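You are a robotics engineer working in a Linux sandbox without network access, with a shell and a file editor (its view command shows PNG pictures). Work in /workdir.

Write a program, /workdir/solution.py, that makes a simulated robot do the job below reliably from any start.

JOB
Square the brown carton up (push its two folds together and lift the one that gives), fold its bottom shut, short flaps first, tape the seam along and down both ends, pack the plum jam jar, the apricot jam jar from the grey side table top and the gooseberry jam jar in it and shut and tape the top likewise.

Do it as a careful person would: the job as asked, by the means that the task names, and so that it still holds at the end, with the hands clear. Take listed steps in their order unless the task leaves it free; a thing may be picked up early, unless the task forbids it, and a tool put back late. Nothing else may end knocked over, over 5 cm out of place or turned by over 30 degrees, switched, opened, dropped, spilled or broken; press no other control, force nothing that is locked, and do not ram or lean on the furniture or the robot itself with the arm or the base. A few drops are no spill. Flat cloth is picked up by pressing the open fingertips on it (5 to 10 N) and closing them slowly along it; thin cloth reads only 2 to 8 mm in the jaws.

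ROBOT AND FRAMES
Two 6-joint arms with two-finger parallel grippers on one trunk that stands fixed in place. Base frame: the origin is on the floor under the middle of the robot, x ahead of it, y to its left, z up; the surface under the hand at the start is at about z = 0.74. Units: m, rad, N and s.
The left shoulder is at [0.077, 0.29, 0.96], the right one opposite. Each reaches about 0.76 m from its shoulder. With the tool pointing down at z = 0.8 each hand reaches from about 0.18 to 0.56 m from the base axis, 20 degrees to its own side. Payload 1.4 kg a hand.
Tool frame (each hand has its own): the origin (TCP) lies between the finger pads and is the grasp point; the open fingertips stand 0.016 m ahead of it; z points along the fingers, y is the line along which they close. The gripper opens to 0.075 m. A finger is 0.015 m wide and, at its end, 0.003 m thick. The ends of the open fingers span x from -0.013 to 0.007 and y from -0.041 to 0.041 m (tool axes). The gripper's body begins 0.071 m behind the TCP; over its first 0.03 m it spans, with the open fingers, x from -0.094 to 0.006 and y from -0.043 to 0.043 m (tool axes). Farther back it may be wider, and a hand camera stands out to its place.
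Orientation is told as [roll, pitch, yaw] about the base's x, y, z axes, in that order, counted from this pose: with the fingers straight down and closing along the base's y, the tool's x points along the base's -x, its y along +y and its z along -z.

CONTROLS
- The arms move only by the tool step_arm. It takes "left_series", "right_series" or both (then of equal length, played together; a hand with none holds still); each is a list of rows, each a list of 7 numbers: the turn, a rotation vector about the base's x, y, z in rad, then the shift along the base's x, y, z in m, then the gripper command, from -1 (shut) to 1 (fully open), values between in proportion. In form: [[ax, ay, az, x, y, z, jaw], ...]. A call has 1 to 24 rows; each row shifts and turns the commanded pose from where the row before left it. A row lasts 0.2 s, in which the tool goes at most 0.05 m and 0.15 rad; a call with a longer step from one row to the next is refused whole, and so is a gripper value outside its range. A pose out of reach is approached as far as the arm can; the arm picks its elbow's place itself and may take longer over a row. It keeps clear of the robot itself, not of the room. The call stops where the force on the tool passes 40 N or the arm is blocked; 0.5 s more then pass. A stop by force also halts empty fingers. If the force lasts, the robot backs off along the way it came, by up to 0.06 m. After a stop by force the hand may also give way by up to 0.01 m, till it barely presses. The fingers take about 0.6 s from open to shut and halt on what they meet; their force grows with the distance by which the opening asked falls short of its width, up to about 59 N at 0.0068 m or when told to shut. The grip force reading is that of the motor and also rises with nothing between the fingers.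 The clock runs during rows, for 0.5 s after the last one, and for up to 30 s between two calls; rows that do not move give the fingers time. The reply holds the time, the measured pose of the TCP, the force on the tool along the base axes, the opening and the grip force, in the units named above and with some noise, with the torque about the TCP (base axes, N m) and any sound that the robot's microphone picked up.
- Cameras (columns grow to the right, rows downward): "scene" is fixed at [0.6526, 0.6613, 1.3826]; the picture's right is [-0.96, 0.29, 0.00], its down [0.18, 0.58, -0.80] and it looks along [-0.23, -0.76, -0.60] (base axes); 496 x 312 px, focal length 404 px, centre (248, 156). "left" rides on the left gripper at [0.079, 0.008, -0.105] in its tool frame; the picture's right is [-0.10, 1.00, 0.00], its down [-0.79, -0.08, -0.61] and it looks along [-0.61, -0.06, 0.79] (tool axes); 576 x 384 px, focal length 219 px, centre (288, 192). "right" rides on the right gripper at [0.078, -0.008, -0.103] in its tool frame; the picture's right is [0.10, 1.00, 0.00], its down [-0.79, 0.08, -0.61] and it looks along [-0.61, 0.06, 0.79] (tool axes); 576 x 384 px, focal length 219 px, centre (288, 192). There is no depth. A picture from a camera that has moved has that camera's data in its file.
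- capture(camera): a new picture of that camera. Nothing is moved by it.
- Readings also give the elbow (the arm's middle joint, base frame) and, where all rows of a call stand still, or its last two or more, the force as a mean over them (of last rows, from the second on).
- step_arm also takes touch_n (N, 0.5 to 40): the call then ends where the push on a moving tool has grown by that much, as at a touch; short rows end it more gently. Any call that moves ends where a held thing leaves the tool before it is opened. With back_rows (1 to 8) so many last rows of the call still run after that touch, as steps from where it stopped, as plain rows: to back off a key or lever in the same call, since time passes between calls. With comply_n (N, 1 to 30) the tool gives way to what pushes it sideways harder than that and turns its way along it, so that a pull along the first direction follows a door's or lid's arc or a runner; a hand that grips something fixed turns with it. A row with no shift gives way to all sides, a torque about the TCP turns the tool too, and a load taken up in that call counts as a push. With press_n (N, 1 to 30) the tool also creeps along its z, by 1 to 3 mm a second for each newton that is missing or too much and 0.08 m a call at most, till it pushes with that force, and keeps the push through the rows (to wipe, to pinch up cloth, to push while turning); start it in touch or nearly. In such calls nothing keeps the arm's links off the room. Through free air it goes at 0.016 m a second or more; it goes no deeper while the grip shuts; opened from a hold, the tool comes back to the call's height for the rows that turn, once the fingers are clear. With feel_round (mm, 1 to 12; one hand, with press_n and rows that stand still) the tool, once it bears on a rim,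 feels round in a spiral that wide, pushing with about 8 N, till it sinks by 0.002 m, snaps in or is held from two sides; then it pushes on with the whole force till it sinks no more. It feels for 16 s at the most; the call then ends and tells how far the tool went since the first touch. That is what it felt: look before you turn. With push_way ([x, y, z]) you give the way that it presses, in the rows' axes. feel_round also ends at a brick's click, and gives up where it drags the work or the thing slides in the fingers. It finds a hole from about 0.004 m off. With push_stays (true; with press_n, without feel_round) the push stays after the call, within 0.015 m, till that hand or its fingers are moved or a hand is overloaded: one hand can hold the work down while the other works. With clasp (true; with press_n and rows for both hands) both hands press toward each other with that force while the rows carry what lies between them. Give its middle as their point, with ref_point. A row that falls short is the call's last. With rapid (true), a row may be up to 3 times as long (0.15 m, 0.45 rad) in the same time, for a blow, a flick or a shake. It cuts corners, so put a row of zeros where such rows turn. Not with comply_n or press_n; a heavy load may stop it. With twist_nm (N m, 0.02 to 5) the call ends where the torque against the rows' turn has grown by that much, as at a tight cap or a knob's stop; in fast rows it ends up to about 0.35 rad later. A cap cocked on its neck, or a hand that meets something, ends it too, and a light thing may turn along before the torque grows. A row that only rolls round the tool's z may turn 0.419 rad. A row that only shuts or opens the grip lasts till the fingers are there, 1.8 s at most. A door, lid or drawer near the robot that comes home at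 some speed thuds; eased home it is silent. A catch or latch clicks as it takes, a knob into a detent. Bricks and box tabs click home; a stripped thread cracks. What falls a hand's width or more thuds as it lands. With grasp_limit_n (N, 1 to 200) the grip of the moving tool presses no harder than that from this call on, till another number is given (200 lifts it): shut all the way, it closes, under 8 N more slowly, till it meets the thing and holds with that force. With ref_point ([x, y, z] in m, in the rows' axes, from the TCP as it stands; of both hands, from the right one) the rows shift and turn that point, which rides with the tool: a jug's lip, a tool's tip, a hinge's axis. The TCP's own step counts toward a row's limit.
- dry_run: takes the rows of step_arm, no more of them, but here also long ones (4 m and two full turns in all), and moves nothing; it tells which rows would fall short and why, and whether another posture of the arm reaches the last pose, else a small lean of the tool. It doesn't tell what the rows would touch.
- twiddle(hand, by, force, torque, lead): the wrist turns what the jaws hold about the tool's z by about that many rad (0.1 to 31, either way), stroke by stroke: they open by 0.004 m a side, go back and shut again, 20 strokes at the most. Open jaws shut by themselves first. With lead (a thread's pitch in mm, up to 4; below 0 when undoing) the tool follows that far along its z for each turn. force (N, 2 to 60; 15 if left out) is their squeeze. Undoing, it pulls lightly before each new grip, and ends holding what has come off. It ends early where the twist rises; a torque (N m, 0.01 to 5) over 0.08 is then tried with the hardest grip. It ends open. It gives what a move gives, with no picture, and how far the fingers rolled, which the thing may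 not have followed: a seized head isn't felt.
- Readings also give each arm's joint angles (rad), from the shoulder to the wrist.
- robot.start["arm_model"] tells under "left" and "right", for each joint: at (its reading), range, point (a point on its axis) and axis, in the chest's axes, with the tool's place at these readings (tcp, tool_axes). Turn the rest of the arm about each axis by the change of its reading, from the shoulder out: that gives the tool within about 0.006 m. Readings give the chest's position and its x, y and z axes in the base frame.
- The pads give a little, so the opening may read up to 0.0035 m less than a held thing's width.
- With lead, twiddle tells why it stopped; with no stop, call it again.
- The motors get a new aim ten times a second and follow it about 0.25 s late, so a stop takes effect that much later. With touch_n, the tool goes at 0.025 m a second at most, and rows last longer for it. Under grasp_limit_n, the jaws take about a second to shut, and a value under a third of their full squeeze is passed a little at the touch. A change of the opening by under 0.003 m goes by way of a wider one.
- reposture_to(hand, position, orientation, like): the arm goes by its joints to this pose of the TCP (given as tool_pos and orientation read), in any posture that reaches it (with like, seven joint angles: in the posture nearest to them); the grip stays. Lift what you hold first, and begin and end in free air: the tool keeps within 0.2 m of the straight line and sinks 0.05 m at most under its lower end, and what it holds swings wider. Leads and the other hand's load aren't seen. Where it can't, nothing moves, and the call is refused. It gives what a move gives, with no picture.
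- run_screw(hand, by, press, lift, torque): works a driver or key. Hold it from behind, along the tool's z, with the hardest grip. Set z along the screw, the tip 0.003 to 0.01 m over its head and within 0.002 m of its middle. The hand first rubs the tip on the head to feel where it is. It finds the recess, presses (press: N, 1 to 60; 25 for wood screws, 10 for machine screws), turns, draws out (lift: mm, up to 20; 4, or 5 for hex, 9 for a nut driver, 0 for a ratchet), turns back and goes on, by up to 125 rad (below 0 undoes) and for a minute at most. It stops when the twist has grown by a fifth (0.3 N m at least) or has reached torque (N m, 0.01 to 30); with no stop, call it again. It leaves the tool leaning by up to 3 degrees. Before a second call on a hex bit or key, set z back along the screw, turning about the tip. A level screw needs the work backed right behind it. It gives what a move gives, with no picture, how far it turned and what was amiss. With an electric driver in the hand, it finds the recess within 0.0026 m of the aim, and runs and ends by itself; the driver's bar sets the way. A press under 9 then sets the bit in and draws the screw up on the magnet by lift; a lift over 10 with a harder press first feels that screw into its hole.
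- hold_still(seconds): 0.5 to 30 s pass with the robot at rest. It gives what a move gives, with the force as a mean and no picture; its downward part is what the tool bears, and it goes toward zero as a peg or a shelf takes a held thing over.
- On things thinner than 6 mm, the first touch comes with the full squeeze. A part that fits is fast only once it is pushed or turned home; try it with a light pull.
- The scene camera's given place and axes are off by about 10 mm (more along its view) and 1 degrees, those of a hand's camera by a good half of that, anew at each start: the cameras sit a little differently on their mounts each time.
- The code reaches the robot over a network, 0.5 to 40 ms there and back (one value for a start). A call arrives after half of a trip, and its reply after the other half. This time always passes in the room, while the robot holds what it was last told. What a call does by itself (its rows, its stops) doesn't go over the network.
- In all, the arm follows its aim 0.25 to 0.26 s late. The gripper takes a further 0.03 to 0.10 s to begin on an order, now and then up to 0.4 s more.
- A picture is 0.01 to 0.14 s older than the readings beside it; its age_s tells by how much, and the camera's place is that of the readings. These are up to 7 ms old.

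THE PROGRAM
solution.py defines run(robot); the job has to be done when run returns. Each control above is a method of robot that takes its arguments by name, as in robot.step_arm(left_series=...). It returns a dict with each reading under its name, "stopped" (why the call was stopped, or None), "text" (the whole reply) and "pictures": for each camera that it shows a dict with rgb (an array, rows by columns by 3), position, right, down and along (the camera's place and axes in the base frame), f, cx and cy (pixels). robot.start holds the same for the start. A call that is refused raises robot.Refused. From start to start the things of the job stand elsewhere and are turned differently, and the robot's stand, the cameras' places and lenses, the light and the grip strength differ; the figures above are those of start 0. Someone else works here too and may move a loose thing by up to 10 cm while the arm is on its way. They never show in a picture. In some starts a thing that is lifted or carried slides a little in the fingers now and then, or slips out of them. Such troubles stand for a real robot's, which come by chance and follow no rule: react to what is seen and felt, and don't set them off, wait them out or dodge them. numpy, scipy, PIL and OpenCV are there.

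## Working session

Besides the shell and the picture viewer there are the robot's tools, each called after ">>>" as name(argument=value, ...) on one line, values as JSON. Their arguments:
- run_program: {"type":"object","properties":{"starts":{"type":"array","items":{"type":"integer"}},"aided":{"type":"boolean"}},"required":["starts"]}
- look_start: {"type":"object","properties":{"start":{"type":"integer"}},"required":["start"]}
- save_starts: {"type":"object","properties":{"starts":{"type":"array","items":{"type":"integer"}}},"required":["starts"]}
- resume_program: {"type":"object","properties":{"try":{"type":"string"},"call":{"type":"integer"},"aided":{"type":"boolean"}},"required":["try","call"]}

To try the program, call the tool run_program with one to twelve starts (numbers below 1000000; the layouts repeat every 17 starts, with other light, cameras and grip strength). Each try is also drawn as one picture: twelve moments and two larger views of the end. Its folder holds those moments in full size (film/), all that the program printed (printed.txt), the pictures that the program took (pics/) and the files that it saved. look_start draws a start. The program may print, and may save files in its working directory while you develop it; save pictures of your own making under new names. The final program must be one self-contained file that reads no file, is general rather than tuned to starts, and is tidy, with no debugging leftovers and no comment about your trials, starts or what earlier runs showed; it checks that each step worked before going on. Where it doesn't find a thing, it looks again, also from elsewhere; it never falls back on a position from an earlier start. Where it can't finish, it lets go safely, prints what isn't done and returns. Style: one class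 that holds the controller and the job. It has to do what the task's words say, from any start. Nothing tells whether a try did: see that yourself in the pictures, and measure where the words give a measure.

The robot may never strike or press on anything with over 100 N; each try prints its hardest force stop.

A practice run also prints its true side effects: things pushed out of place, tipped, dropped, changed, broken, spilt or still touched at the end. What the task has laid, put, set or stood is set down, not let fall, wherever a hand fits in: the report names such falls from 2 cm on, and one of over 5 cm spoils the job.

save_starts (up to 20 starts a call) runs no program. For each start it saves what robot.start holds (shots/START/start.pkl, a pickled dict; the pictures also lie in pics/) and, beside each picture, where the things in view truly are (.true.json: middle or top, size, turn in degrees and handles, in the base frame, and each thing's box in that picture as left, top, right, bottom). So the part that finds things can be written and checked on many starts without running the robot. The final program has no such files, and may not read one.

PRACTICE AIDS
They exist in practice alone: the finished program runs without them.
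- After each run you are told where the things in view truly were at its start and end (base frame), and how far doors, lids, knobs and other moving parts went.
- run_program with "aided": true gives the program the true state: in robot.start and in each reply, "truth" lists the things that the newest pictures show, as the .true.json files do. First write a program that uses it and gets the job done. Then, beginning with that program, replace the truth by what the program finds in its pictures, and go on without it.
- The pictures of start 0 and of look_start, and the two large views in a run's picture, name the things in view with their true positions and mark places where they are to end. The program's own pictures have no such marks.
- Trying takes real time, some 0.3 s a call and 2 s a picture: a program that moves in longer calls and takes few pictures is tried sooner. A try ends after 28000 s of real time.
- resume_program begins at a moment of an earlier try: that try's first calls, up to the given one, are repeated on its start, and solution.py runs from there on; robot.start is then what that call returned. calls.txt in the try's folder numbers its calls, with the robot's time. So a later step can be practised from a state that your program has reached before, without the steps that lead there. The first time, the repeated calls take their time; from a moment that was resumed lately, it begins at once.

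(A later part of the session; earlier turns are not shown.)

```bash
cd /workdir; cat dev.py off.py t8.py ed.py
```

```text
import glob,pickle,os,sys,time,json
open('/workdir/all.py','w').write(''.join(open(_f).read() for _f in sorted(glob.glob('/workdir/src/*.py'))))
exec(compile(open('/workdir/all.py').read(),'/workdir/all.py','exec'))
LOG=open('log.txt','w',buffering=1)
np.set_printoptions(precision=4,suppress=True,linewidth=170)
def f(v,d=0): return '('+','.join('%.*f'%(d,x+0.) for x in np.round(v,d))+')'
class Spy:
    def __init__(s,robot): s._r=robot; s.start=robot.start; s.Refused=robot.Refused; s.n=0; s.T={}; s.seen=[]; s.note(robot.start)
    def note(s,r):
        if r.get('truth'): s.seen=[t['name'].replace('brown carton ','') for t in r['truth']]; s.T.update(zip(s.seen,r['truth']))
    def __getattr__(s,k):
        def call(**kw):
            r=getattr(s._r,k)(**kw); s.n+=1; s.note(r)
            for l in r['text'].split('\n'):
                if 'out of reach' in l or 'sound' in l or 'heard' in l: print('   [%d] %s'%(s.n,l[:200]))
            if r.get('stopped'): print('   [%d] STOP %s'%(s.n,r['stopped'][:160]))
            return r
        return call
class Dev(CartonPacker):
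    def __init__(s,robot,run=None,call=None):
        spy=Spy(robot); t=robot.start['t']
        if t>0:
            for fn in sorted(glob.glob('/workdir/runs/*/ck_*_%.1f.pkl'%t if run is None else '/workdir/runs/%s*/ck_%d_*.pkl'%(run,call)),reverse=True):
                d,n,T,rp=pickle.load(open(fn,'rb'))
                if np.abs(np.array(rp['right_tool_pos']+rp['left_tool_pos'])-(list(robot.start['right_tool_pos'])+list(robot.start['left_tool_pos']))).max()<(0.0015 if run is None else 0.02): break
            else: raise RuntimeError('no checkpoint')
            s.jars={}; s.__dict__.update(d); s.robot=spy; spy.n=n; spy.T={**T,**spy.T}; s.reply=robot.start; s.obstacles={}; s.rebuild()
        else: super().__init__(spy)
    def send(s,goals):
        try: super().send(goals)
        except Unfinished:
            for h in goals: print('      gaps',h,{n:int(g*1000) for n,g in s.gaps(h,s.joints(h),other=s.joints(OTHER[h])).items() if g<0.05},f(s.joints(h),2))
            raise
    def choose(s,what,hand,p,R,cost,width=0.0,enough=0.02,**o):
        sc,i=s.best(hand,p,R,cost,width,enough,**o)
        if i is None:
            q=s.posture(hand,p,np.broadcast_to(R,p.shape+(3,))); m=joint_margin(q); ok=np.nonzero(m.min(1)>0.03)[0]
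            print('  no choice',hand,'feasible per column',(m>0.03).sum(0),'all',len(ok),'of',len(m))
            if len(ok):
                ok=ok[::len(ok)//300+1]; g=s.gaps(hand,q[ok],width=width,**o); k=np.minimum.reduce(list(g.values())).min(1).argmax()
                print('   best room',{n:f(x[k]*1000) for n,x in g.items() if x[k].min()<0.005})
            else:
                k=m.min(1).argmax(); print('   best',f(m[k],2),f(q[k,m[k].argmin()],2))
            raise Unfinished(what+' is out of reach')
        return i
    def route(s,hand,goal,width,ignore=()):
        r=super().route(hand,goal,width,ignore)
        if r is None:
            for q in (s.aim[hand],goal): print('   no route',hand,f(true_pose(hand,q,s.errors[hand])[0],3),f(q,2),{n:int(g*1000) for n,g in s.gaps(hand,q,width,ignore).items() if g<0.04})
        return r
    def rebuild(s): s.truth_obstacles()
    def ck(s,name):
        s.stay(1)
        d={k:v for k,v in s.__dict__.items() if k not in ('robot','reply','obstacles')}
        pickle.dump((d,s.robot.n,s.robot.T,{k:list(s.reply[k]) for k in ('right_tool_pos','left_tool_pos')}),open('ck_%d_%.1f.pkl'%(s.robot.n,s.reply['t']),'wb')); print('CK',name,'call',s.robot.n)
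    def truth_obstacles(s):
        T=s.robot.T
        for n,t in T.items():
            if 'jar' in n and (n in s.robot.seen or n.split()[0] not in s.jars): s.note_jar(n.split()[0],s.cal(t['centre'])-0.031*UP)
        for n,p in s.jars.items(): s.note_jar(n,p)
        if not any(s.held.values()):
            if 'red tape gun' in s.robot.seen or ('red tape gun' in T and getattr(s,'gun',None) is None): s.note_gun(*s.truth_gun())
            elif getattr(s,'gun',None) is not None: s.note_gun(*s.gun)
        if 'carton leaflet' in T:
            t=T['carton leaflet']; M=s.gauge[0]@turn(UP*np.radians(t['yaw'])); p=s.cal(vec(*t['centre'][:2],.74)); s.note_leaflet(p-0.0965*M[:,1],M)
    def refind_gun(s):
        s.look_at('right',s.gun[0]); s.note_gun(*s.truth_gun()); s.gunstate()
    def refind_flat(s):
        s.look_at('right',s.at(-0.07,0,0)); o,a=s.truth_flat(); o,a=s.cal(o),s.gauge[0]@a; print('     flat',f((o-s.origin)*1000),f(rotvec(a@s.axes.T)*57.3,1)); s.origin,s.axes=o,a
    def refind_carton(s):
        s.look_at('right',s.middle(),(0.24,0.34)); s.truth_carton()
    def truth_flat(s):
        t=s.robot.T['inside']; u=heading(np.radians(t['yaw']+180)); v=np.cross(u,UP)
        return vec(*t['top'][:2],.74)+0.042*v,np.column_stack([u,v,UP])
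    def loc(s,p): return (p-s.origin)@s.axes
    def show(s,*hands,pt=None):
        o='[%d]'%s.robot.n; pt0=pt
        for h in hands:
            pt=s.working_point(h) if pt0 is None else pt0
            p,R=s.pose(h); a,Ra=s.aimed(h)
            o+=' |%s tip%s e%s r%.0f F%s w%.1f'%(h[0],f(s.loc(p+R@pt)*1000,1),f((p+R@pt-a-Ra@pt)@s.axes*1000,1),np.linalg.norm(rotvec(R@Ra.T))*57.3,f(s.exerted(h,pt)@s.axes,1),s.width(h)*1000)
        print(o)
    def state(s):
        T=s.robot.T; o=' '.join('%s%s:%d'%(n[0],n.split()[1][0],T[n]['now']) for n in sorted(s.robot.seen) if 'now' in T[n] and abs(T[n]['now'])>1.5 and not n.startswith(('back wall','right wall')))
        t=T.get('brown carton',{}); print('    ',o,'| F',f((s.loc(s.cal(t.get('centre',(0,0,0))))-(0,0,0.002))*1000),t.get('yaw'),t.get('tilt'),'' if 'brown carton' in s.robot.seen else 'old')
    def begin(s):
        s.truth_obstacles(); s.origin,s.axes=s.truth_flat(); t0=time.time(); views=[]
        s.obstacles['air']=lambda P:P[...,2]-0.8
        s.park('left')
        for h in ('right','left'):
            views+=s.survey(h,8); s.park(h)
        del s.obstacles['air']; t1=time.time(); o,a=s.truth_flat()
        n=s.calibrate(views); print('calib',f(n),'time %.0f %.0f'%(t1-t0,time.time()-t1),'shift',f((s.origin-o)*1000,1),f(rotvec(s.axes@a.T)*1000))
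        for h in HANDS: print(h,f(s.errors[h]*1000))
        s.gauge=(s.axes@a.T,s.origin-s.axes@a.T@o)
    gauge=(np.eye(3),np.zeros(3))
    def cal(s,p): return s.gauge[0]@np.array(p,float)+s.gauge[1]
    def refind_jar(s,name,hand):
        old=s.jars[name]; s.look(hand); t=s.robot.T[name+' jam jar']; s.note_jar(name,s.cal(t['centre'])-0.031*UP); print('     jar',name,f((s.jars[name]-old)*1000),t.get('tilt'),t['name'] in s.robot.seen); return np.linalg.norm(s.jars[name]-old)
    def truth_carton(s):
        """Carton pose, opening and flaps from the newest true state."""
        T=s.robot.T; names=[n for n in s.robot.seen if n.endswith(('flap','wall')) or n=='brown carton']
        key=lambda n:'front' if n=='brown carton' else n.split()[0] if n.endswith('wall') else tuple(n.split()[:2])
        for n in names:
            if n.endswith('flap'): s.flaps[key(n)]=np.radians(T[n]['now'])
            if n.endswith('wall'): s.opening=np.radians(180-T[n]['now'] if 'back' in n else T[n]['now'])
        P=carton_panels(s.opening,s.flaps); a=[];b=[]
        for n in names:
            o,A,lo,hi=P[key(n)]; a.append(o+A@(lo+hi)/2); b.append(s.cal(T[n]['centre']))
        a,b=np.array(a),np.array(b); U,S,V=np.linalg.svd((b-b.mean(0)).T@(a-a.mean(0))); M=U@np.diag([1,1,-np.linalg.det(U@V)])@V
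        o=b.mean(0)-M@a.mean(0); print('     truth',len(a),'res %.1f'%(np.abs(a@M.T+o-b).max()*1000),'moved',f((o-s.origin)*1000),f(rotvec(M@s.axes.T)*57.3,1),'open %.1f'%np.degrees(s.opening),' '.join('%s%s:%d'%(k[0][0],k[1][0],np.degrees(x)) for k,x in s.flaps.items() if abs(x)>0.03))
        s.origin,s.axes=o,M
    def spy(s,cam='scene'):
        keep=s.origin,s.axes,s.opening,dict(s.flaps); s.look(cam); s.truth_carton(); print('        middle',f(s.middle()*1000),'y',f(s.axes[:,1],2)); s.origin,s.axes,s.opening,s.flaps=keep
    def truth_gun(s):
        t=s.robot.T['red tape gun']; g=getattr(s,'gauge',(np.eye(3),0)); return g[0]@vec(*t['centre'])+g[1],g[0]@turn(UP*np.radians(t['yaw']))
    def gunstate(s):
        t=s.robot.T['red tape gun']; print('     gun',f(np.array(t['centre'])*1000),t['yaw'],t['tilt'],t.get('handles'),'' if 'red tape gun' in s.robot.seen else 'old')
    def give(s,h):
        return (solve_arm(h,*s.sent[h])-s.joints(h))
    def peek(s,h,target,want,dist=(0.16,0.26)):
        P,R,q=s.viewpoints(h,target,dist,count=30000,steep=-0.1)
        d=unit(P+R@s.mount[h][0]-target); i=(d@unit(want)).argmax(); print('peek from',f(d[i],2))
        s.travel(h,P[i],R[i]); return s.look(h)
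class Taper:
    def __init__(t,s,*a): t.s=s; t.top,t.way=a or s.seam(); t.B=np.column_stack([t.way,np.cross(UP,t.way),UP]); t.a=1.68
    def rep(t,tag):
        s=t.s; p,R=s.pose('right'); q=p+R@s.held['right']['point']-t.top; F=s.exerted('right'); pl,Rl=s.pose('left'); X=R@s.held['right']['axes'][:,0]@t.B
        print('[%d]'%s.robot.n,tag,'roller',f(q@t.B*1000,1),'a %.0f'%np.degrees(np.arctan2(-X[2],-X[0])),'F',f(F@t.B,1),'left',f((pl+Rl@TIP-t.top)@t.B*1000),f(s.exerted('left')@t.B,1))
    def to(t,x,z,F=None,step=0.005,a=None,rest=0):
        s=t.s; t.a=t.a if a is None else np.radians(a)
        s.go(right=[s.gun_pose(t.top+x*t.way+z*UP,t.way,t.a)],step=step,swing=0.05,pushes=None if F is None else {'right':F[0]*t.way+F[1]*UP},rest=rest); t.rep('%d %d'%(x*1000,z*1000))
from dev import *
class Mock:
    """Ideal kinematic robot."""
    class Refused(Exception): pass
    def __init__(s,start):
        s.start=start; s.r={k:v for k,v in start.items() if k not in ('truth',)}; s.r.update(text='',stopped=None); s.log=[]
        s.P={h:(np.array(start[h+'_tool_pos'],float),Rotation.from_euler('xyz',start[h+'_orientation']).as_matrix()@np.diag([-1.,1,-1])) for h in HANDS}
    def step_arm(s,**k):
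        s.r=dict(s.r)
        for h in HANDS:
            rows=k.get(h+'_series',[])
            for row in rows:
                p,R=s.P[h]; s.P[h]=(p+row[3:6],turn(np.array(row[:3]))@R); s.r[h+'_width']=(row[6]+1)*0.0375
            if rows: n=len(rows)
            s.r[h+'_tool_pos']=s.P[h][0]; s.r[h+'_orientation']=Rotation.from_matrix(s.P[h][1]@np.diag([-1.,1,-1])).as_euler('xyz')
        s.r['t']+=0.2*n+0.5
        return s.r
    def hold_still(s,seconds): s.r['t']+=seconds; return s.r
def load(run,call):
    fn=glob.glob('/workdir/runs/%s*/ck_%d_*.pkl'%(run,call))[0]
    d,n,T,rp=pickle.load(open(fn,'rb'))
    s=Dev.__new__(Dev); s.jars={}; s.__dict__.update(d); st={'t':float(fn.split('_')[-1][:-4]),'text':''}
    for h in HANDS:
        p,R=s.sent[h]; st[h+'_tool_pos']=p; st[h+'_orientation']=Rotation.from_matrix(R@np.diag([-1.,1,-1])).as_euler('xyz'); st[h+'_width']=(s.jaw[h]+1)*0.0375
    s.robot=Spy(Mock(st)); s.robot.T=T; s.robot.n=n; s.reply=st; s.obstacles={}; s.rebuild()
    stub(s)
    return s
def stub(s):
    s.command=lambda h,q,push:chain(h,q)[:2]; s.refind_gun=s.refind_flat=s.refind_carton=lambda:None; s.refind_jar=lambda *a:0; s.width=lambda h:0.05 if s.jaw[h]==-1 and sys._getframe(1).f_code.co_name=='take_jar' else s.reply[h+'_width']; s.spy=lambda *a:None; s.look=lambda *a:None; s.truth_carton=lambda:None; s.state=lambda:None; s.show=lambda *a,**k:None; s.ck=lambda n:None; s.settle=lambda *a,**k:None; s.gunstate=lambda:None; s.peek=lambda *a:None; Taper.rep=lambda *a:None
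def truth(n):
    T={}
    for c in ('left','right','scene'):
        for t in json.load(open(f'/workdir/shots/{n}/pics/000_{c}.true.json'))['things']: T[t['name'].replace('brown carton ','')]=t
    if n==2: T['carton leaflet']={'centre':[0.683,0.099,0.873],'yaw':-85}
    return T
def layout(n):
    st=pickle.load(open(f'/workdir/shots/{n}/start.pkl','rb')); st.pop('truth',None)
    s=Dev(Mock(st)); s.robot.T=truth(n); s.robot.seen=list(s.robot.T); s.truth_obstacles(); s.robot.seen=[]; s.origin,s.axes=s.truth_flat(); stub(s); return s
def teleport(s):
    def travel(hand,p,R,jaw=None,ignore=()):
        q=s.posture(hand,p,R)
        if joint_margin(q)<0: raise Unfinished('travel goal out of reach '+sys._getframe(1).f_code.co_name)
        s.play({hand:[q]},None if jaw is None else {hand:jaw})
    s.travel=travel
    def send(goals):
        r=dict(s.reply)
        for h in HANDS:
            s.sent[h]=p,R=goals[h][-1]; r[h+'_tool_pos']=p; r[h+'_orientation']=Rotation.from_matrix(R@np.diag([-1.,1,-1])).as_euler('xyz'); r[h+'_width']=(s.jaw[h]+1)*0.0375
        s.reply=r
    s.send=send; s.command=lambda h,q,push:chain(h,q)[:2]; s.robot.hold_still=lambda **k:None
def stand(s,spot,yaw,end='bottom'):
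    y=UP*(1 if end=='top' else -1); x=heading(yaw); s.axes=np.column_stack([x,y,-np.cross(x,y)]); s.opening=np.radians(88); s.origin=np.zeros(3); s.origin=vec(*spot[:2],TABLE+DEEP/2+(0.002 if end=='top' else FLAP))-s.middle()
    s.flaps={(w,'bottom'):np.pi/2 for w in WALLS} if end=='top' else {}
def hold_gun(s,sense=1):
    grip,A=GUN_GRIP,GUN_IN_TOOL; s.obstacles.pop('gun',None)
    s.held['right']={'weight':4.0,'middle':A@(vec(0.03,-0.005,0)-grip),'point':A@(ROLLER-grip),'balls':np.column_stack([(GUN_BALLS[:,:3]-grip)@A.T,GUN_BALLS[:,3]]),'grip':grip,'axes':A}
import os; os.environ['OMP_NUM_THREADS']=os.environ['OPENBLAS_NUM_THREADS']='1'
from off import *
import io,contextlib,traceback
from multiprocessing import Pool
def w(n):
    s=layout(n); b=io.StringIO(); t=time.time(); s.ck=lambda k:print('CK',k)
    with contextlib.redirect_stdout(b):
        try: s.park('left'); s.park('right'); s.work(); r='done'
        except Exception as e: r='FAIL '+repr(e)+' '+' '.join(x.name for x in traceback.extract_tb(sys.exc_info()[2])[1:])
    open('/tmp/mock%d.txt'%n,'w').write(b.getvalue()); L=b.getvalue().split('\n')
    return '== %d %s cpu %.0f robot %.0f\n'%(n,r,time.time()-t,s.reply['t'])+('\n'.join('   '+l[:220] for l in L if l.startswith(('move','drag','carry','tip left','  no','   no','   best'))) if V else '')
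V='-v' in sys.argv
if __name__=='__main__':
  with Pool(2) as P:
    for r in P.imap(w,[int(a) for a in sys.argv[1:] if a!='-v'] or range(17)): print(r.rstrip(),flush=True)
def sub(fn,a,b,n=1):
    fn=fn if '.' in fn else __import__('glob').glob('/workdir/src/%s_*'%fn)[0]
    s=open(fn).read(); assert s.count(a)>=1,(fn,a); open(fn,'w').write(s.replace(a,b) if n==0 else s.replace(a,b,n))
def cut(fn,a,b,new):
    fn=fn if '.' in fn else __import__('glob').glob('/workdir/src/%s_*'%fn)[0]
    s=open(fn).read(); i=s.index(a); j=len(s) if b is None else s.index(b,i+1); open(fn,'w').write(s[:i]+new+s[j:])
```

>>> run_program(starts=[0], aided=true)

```text
start 0: the program crashed; ended at 250 s after 124 calls; force stops 0; side effects: none; picture: runs/067_start0/film.png
truly, at the start (base frame, m): brown carton middle [0.425, -0.12, 0.742], turned -135.0 degrees; plum jam jar middle [0.693, 0.174, 0.771], turned -81.0 degrees; brown carton inside top [0.395, -0.09, 0.813], turned -135.0 degrees; apricot jam jar middle [0.568, 0.063, 0.771], turned 64.0 degrees; gooseberry jam jar middle [0.657, -0.061, 0.771], turned 150.0 degrees; brown carton back bottom flap middle [0.267, -0.159, 0.751], turned to 0.0 degrees (shut 90.0, open 0.0); brown carton back wall middle [0.326, -0.218, 0.751], turned to 178.0 degrees (shut 90.0, open 0.0); brown carton front bottom flap middle [0.366, -0.06, 0.742], turned to 0.0 degrees (shut 90.0, open 0.0); brown carton left bottom flap middle [0.39, -0.042, 0.748], turned to 0.0 degrees (shut 90.0, open 0.0); brown carton left wall middle [0.446, -0.099, 0.748], turned to 2.0 degrees (shut 90.0, open 0.0); brown carton back top flap middle [0.385, -0.278, 0.751], turned to 0.0 degrees (shut 90.0, open 0.0); brown carton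 front top flap middle [0.484, -0.179, 0.742], turned to 0.0 degrees (shut 90.0, open 0.0); brown carton left top flap middle [0.503, -0.155, 0.748], turned to 0.0 degrees (shut 90.0, open 0.0); red tape gun middle [0.247, -0.416, 0.769], turned -40.0 degrees; carton leaflet middle [0.632, -0.392, 0.873], turned -135.0 degrees
truly, at the end (base frame, m): brown carton middle [0.473, -0.114, 0.742], turned -136.0 degrees; plum jam jar middle [0.693, 0.174, 0.771], turned -81.0 degrees; brown carton inside top [0.443, -0.084, 0.814], turned -136.0 degrees; apricot jam jar middle [0.58, 0.09, 0.771], turned 67.0 degrees; gooseberry jam jar middle [0.668, -0.001, 0.771], turned 154.0 degrees; brown carton front bottom flap middle [0.414, -0.054, 0.742], turned to -0.0 degrees (shut 90.0, open 0.0); brown carton left bottom flap middle [0.439, -0.036, 0.748], turned to 0.4 degrees (shut 90.0, open 0.0); brown carton back bottom flap middle [0.314, -0.151, 0.751], turned to 0.0 degrees (shut 90.0, open 0.0); brown carton left wall middle [0.494, -0.093, 0.748], turned to 2.0 degrees (shut 90.0, open 0.0); brown carton back wall middle [0.372, -0.212, 0.751], turned to 178.0 degrees (shut 90.0, open 0.0); brown carton front top flap middle [0.531, -0.175, 0.742], turned to 0.0 degrees (shut 90.0, open 0.0); brown carton left top flap middle [0.55, -0.151, 0.748], turned to 0.0 degrees (shut 90.0, open 0.0); brown carton back top flap middle [0.43, -0.272, 0.751], turned to 0.0 degrees (shut 90.0, open 0.0); red tape gun middle [0.247, -0.416, 0.769], turned -40.0 degrees; carton leaflet middle [0.632, -0.392, 0.873], turned -135.0 degrees
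truly, parts that move: brown carton back bottom flap turns from 90 (shut) to 0 (open) degrees: 0 at the start, 0 to 0 on the way, 0 at the end; brown carton back wall turns from 90 (shut) to 0 (open) degrees: 178 at the start, 178 to 178 on the way, 178 at the end; brown carton front bottom flap turns from 90 (shut) to 0 (open) degrees: 0 at the start, 0 to 0 on the way, -0 at the end; brown carton left bottom flap turns from 90 (shut) to 0 (open) degrees: 0 at the start, 0 to 0.4 on the way, 0.4 at the end; brown carton left wall turns from 90 (shut) to 0 (open) degrees: 2 at the start, 2 to 2 on the way, 2 at the end; brown carton back top flap turns from 90 (shut) to 0 (open) degrees: 0 at the start, 0 to 0 on the way, 0 at the end; brown carton front top flap turns from 90 (shut) to 0 (open) degrees: 0 at the start, 0 to 0 on the way, 0 at the end; brown carton left top flap turns from 90 (shut) to 0 (open) degrees: 0 at the start, 0 to 0 on the way, 0 at the end
122,120,118,121,72,124) time 131 14 shift (-2.7,8.9,0.0) (0,0,12)
left (-24,0,14,32,-23,-74,6,-1,0,1,6,-2,1,-1,-1,-8,1,0,1,-2,-1,2,-9)
right (4,-13,30,-43,-47,3,5,-3,-13,-3,-9,-6,1,1,9,13,-1,-1,4,-4,-13,0,-6)
CK calibrated call 58
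station 29.000000000000004 (0.427,-0.096,0.740) inside 0.022 room 0.082
move gooseberry right 0.9 (0.654,-0.049,0.740) (0.664,0.013,0.740) 3.27
     jar gooseberry (0,0,0) 0 True
[65] |r tip(219.1,128.7,31.8) e(0.1,0.4,-0.5) r0 F(-0.8,-0.3,0.6) w49.9
[66] |r tip(202.1,122.0,46.5) e(-3.6,-0.8,-8.4) r1 F(-1.0,-0.5,1.8) w49.9
[69] |r tip(271.4,92.1,31.2) e(0.4,0.5,-1.1) r0 F(0.0,0.0,0.0) w49.9
move apricot left 0.4 (0.563,0.074,0.740) (0.574,0.100,0.740) 3.74
     jar apricot (0,0,0) 0 True
[81] |l tip(231.9,-23.0,29.8) e(-1.7,-3.6,0.4) r1 F(0.5,1.0,-1.0) w50.0
[82] |l tip(229.5,-31.7,50.4) e(-1.0,-3.9,-4.6) r1 F(0.0,-0.7,2.3) w50.0
[85] |l tip(260.3,-31.9,29.1) e(-0.7,-2.2,-0.3) r0 F(0.0,-0.3,1.1) w50.0
drag carton right (0.040,0.000,0.000) -0.00 score 1.60
[91] |r tip(20.3,0.3,11.6) e(0.4,0.3,1.6) r0 F(0.1,0.0,-5.1) w74.9
[93] |r tip(41.3,25.9,9.9) e(-6.6,-2.7,-0.1) r2 F(2.1,1.5,-6.3) w75.0
     flat (-15,-1,0) (0.0,0.0,-1.0)
CK placed call 99
[112] |r tip(-254.0,14.8,2.7) e(-12.3,-0.2,0.8) r3 F(5.6,5.3,-16.3) w60.2
[113] |r tip(-215.8,24.0,32.6) e(22.8,9.0,4.4) r5 F(-0.1,-1.5,2.2) w59.9
[114] |r tip(-187.3,17.3,91.2) e(10.9,2.4,0.3) r3 F(-0.6,-1.3,3.6) w59.9
[115] |r tip(-14.9,11.6,90.7) e(7.3,-3.4,-2.3) r2 F(-0.1,-0.2,0.2) w59.9
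     lw:2 | F (21,11,0) -136.0 0 
CK squared call 121
     truth 9 res 1.0 moved (22,7,0) (-0.1,0.1,0.0) open 2.0 
Traceback (most recent call last):
  File "solution.py", line 4, in run
    s=Dev(robot); s.begin(); s.truth_obstacles(); s.ck('calibrated'); s.work()
                                                                      ~~~~~~^^
  File "/workdir/all.py", line 1502, in work
    self.stand_at_station('bottom'); self.ck('standing')
    ~~~~~~~~~~~~~~~~~~~~~^^^^^^^^^^
  File "/workdir/all.py", line 1475, in stand_at_station
    self.carry_carton(end, *self.station)
    ~~~~~~~~~~~~~~~~~^^^^^^^^^^^^^^^^^^^^
  File "/workdir/all.py", line 898, in carry_carton
    raise Unfinished('no flap to carry the carton by is in reach')
dev.Unfinished: no flap to carry the carton by is in reach
```

View /workdir/runs/067_start0/film.png

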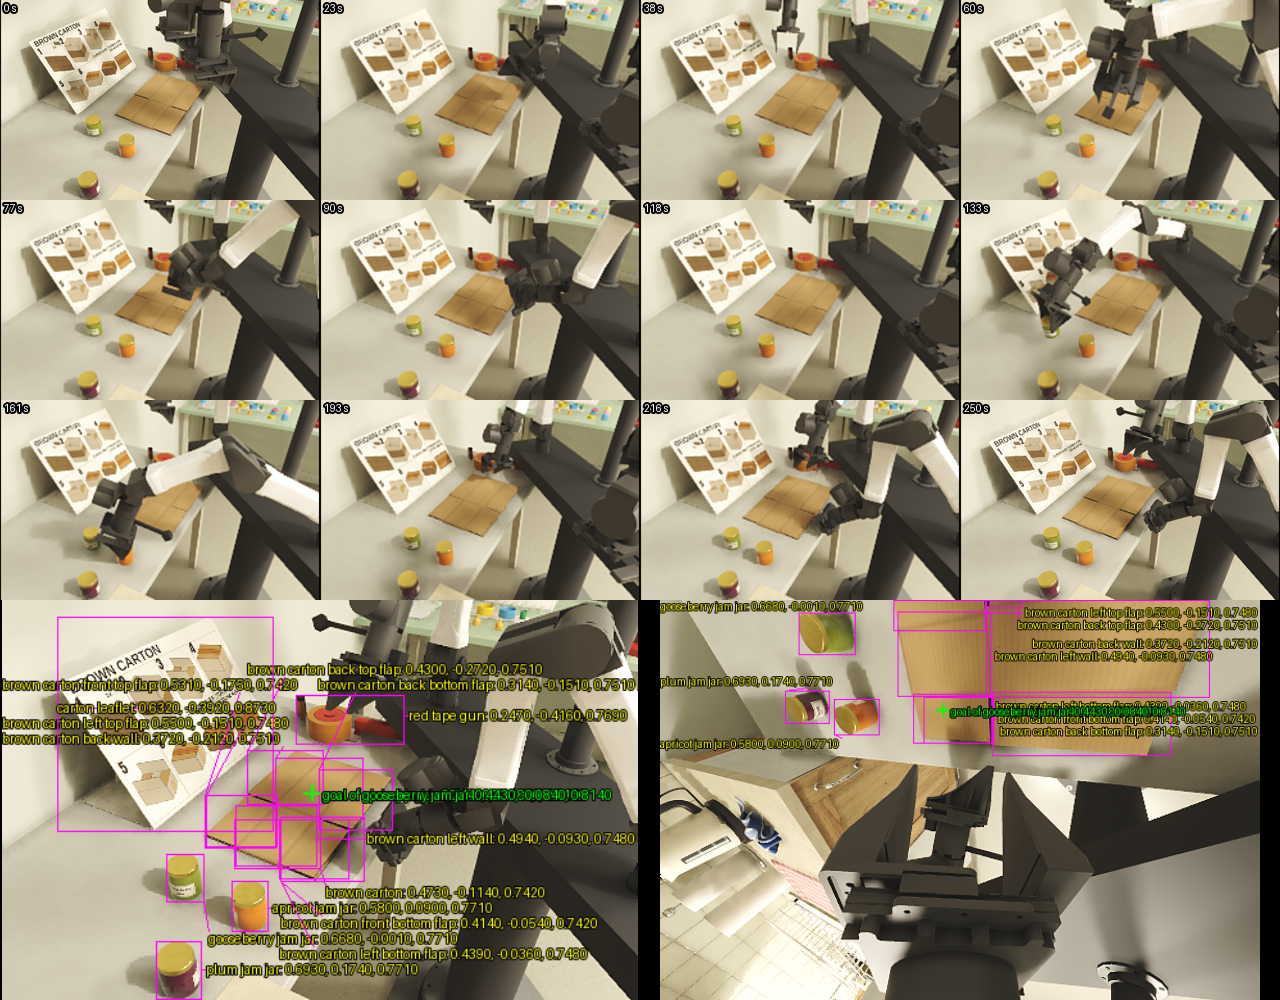

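```bash
cd /workdir; ls runs/067_start0 runs/067_start0/pics | head -90; sed -n 98,124p runs/067_start0/calls.txt | cut -c1-250
```

```text
runs/067_start0:
calls.txt
ck_121_247.3.pkl
ck_58_118.3.pkl
ck_99_185.2.pkl
film
film.png
log.txt
pics
printed.txt
solution.py

runs/067_start0/pics:
000_left.json
000_left.png
000_right.json
000_right.png
000_scene.json
000_scene.png
005_right.json
005_right.png
009_right.json
009_right.png
012_right.json
012_right.png
016_right.json
016_right.png
021_right.json
021_right.png
026_right.json
026_right.png
030_right.json
030_right.png
033_right.json
033_right.png
041_left.json
041_left.png
045_left.json
045_left.png
049_left.json
049_left.png
053_left.json
053_left.png
056_left.json
056_left.png
060_left.json
060_left.png
065_left.json
065_left.png
069_left.json
069_left.png
078_right.json
078_right.png
095_left.json
095_left.png
121_right.json
121_right.png
142_scene.json
142_scene.png
151_right.json
151_right.png
98 184.3 s capture
99 185.2 s step_arm
100 192.3 s step_arm
101 193.2 s step_arm
102 198.8 s step_arm
103 199.6 s step_arm
104 201.1 s step_arm
105 201.8 s step_arm
106 202.6 s step_arm
107 203.3 s step_arm
108 204.1 s step_arm
109 206.2 s step_arm
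110 207.4 s step_arm
111 208.9 s step_arm
112 210.1 s step_arm
113 212.2 s step_arm
114 215.6 s step_arm
115 221.0 s step_arm
116 221.0 s capture
117 241.6 s hold_still
118 243.9 s step_arm
119 245.1 s step_arm
120 246.6 s step_arm
121 247.3 s step_arm
122 249.1 s step_arm
123 249.9 s step_arm
124 249.9 s capture
```

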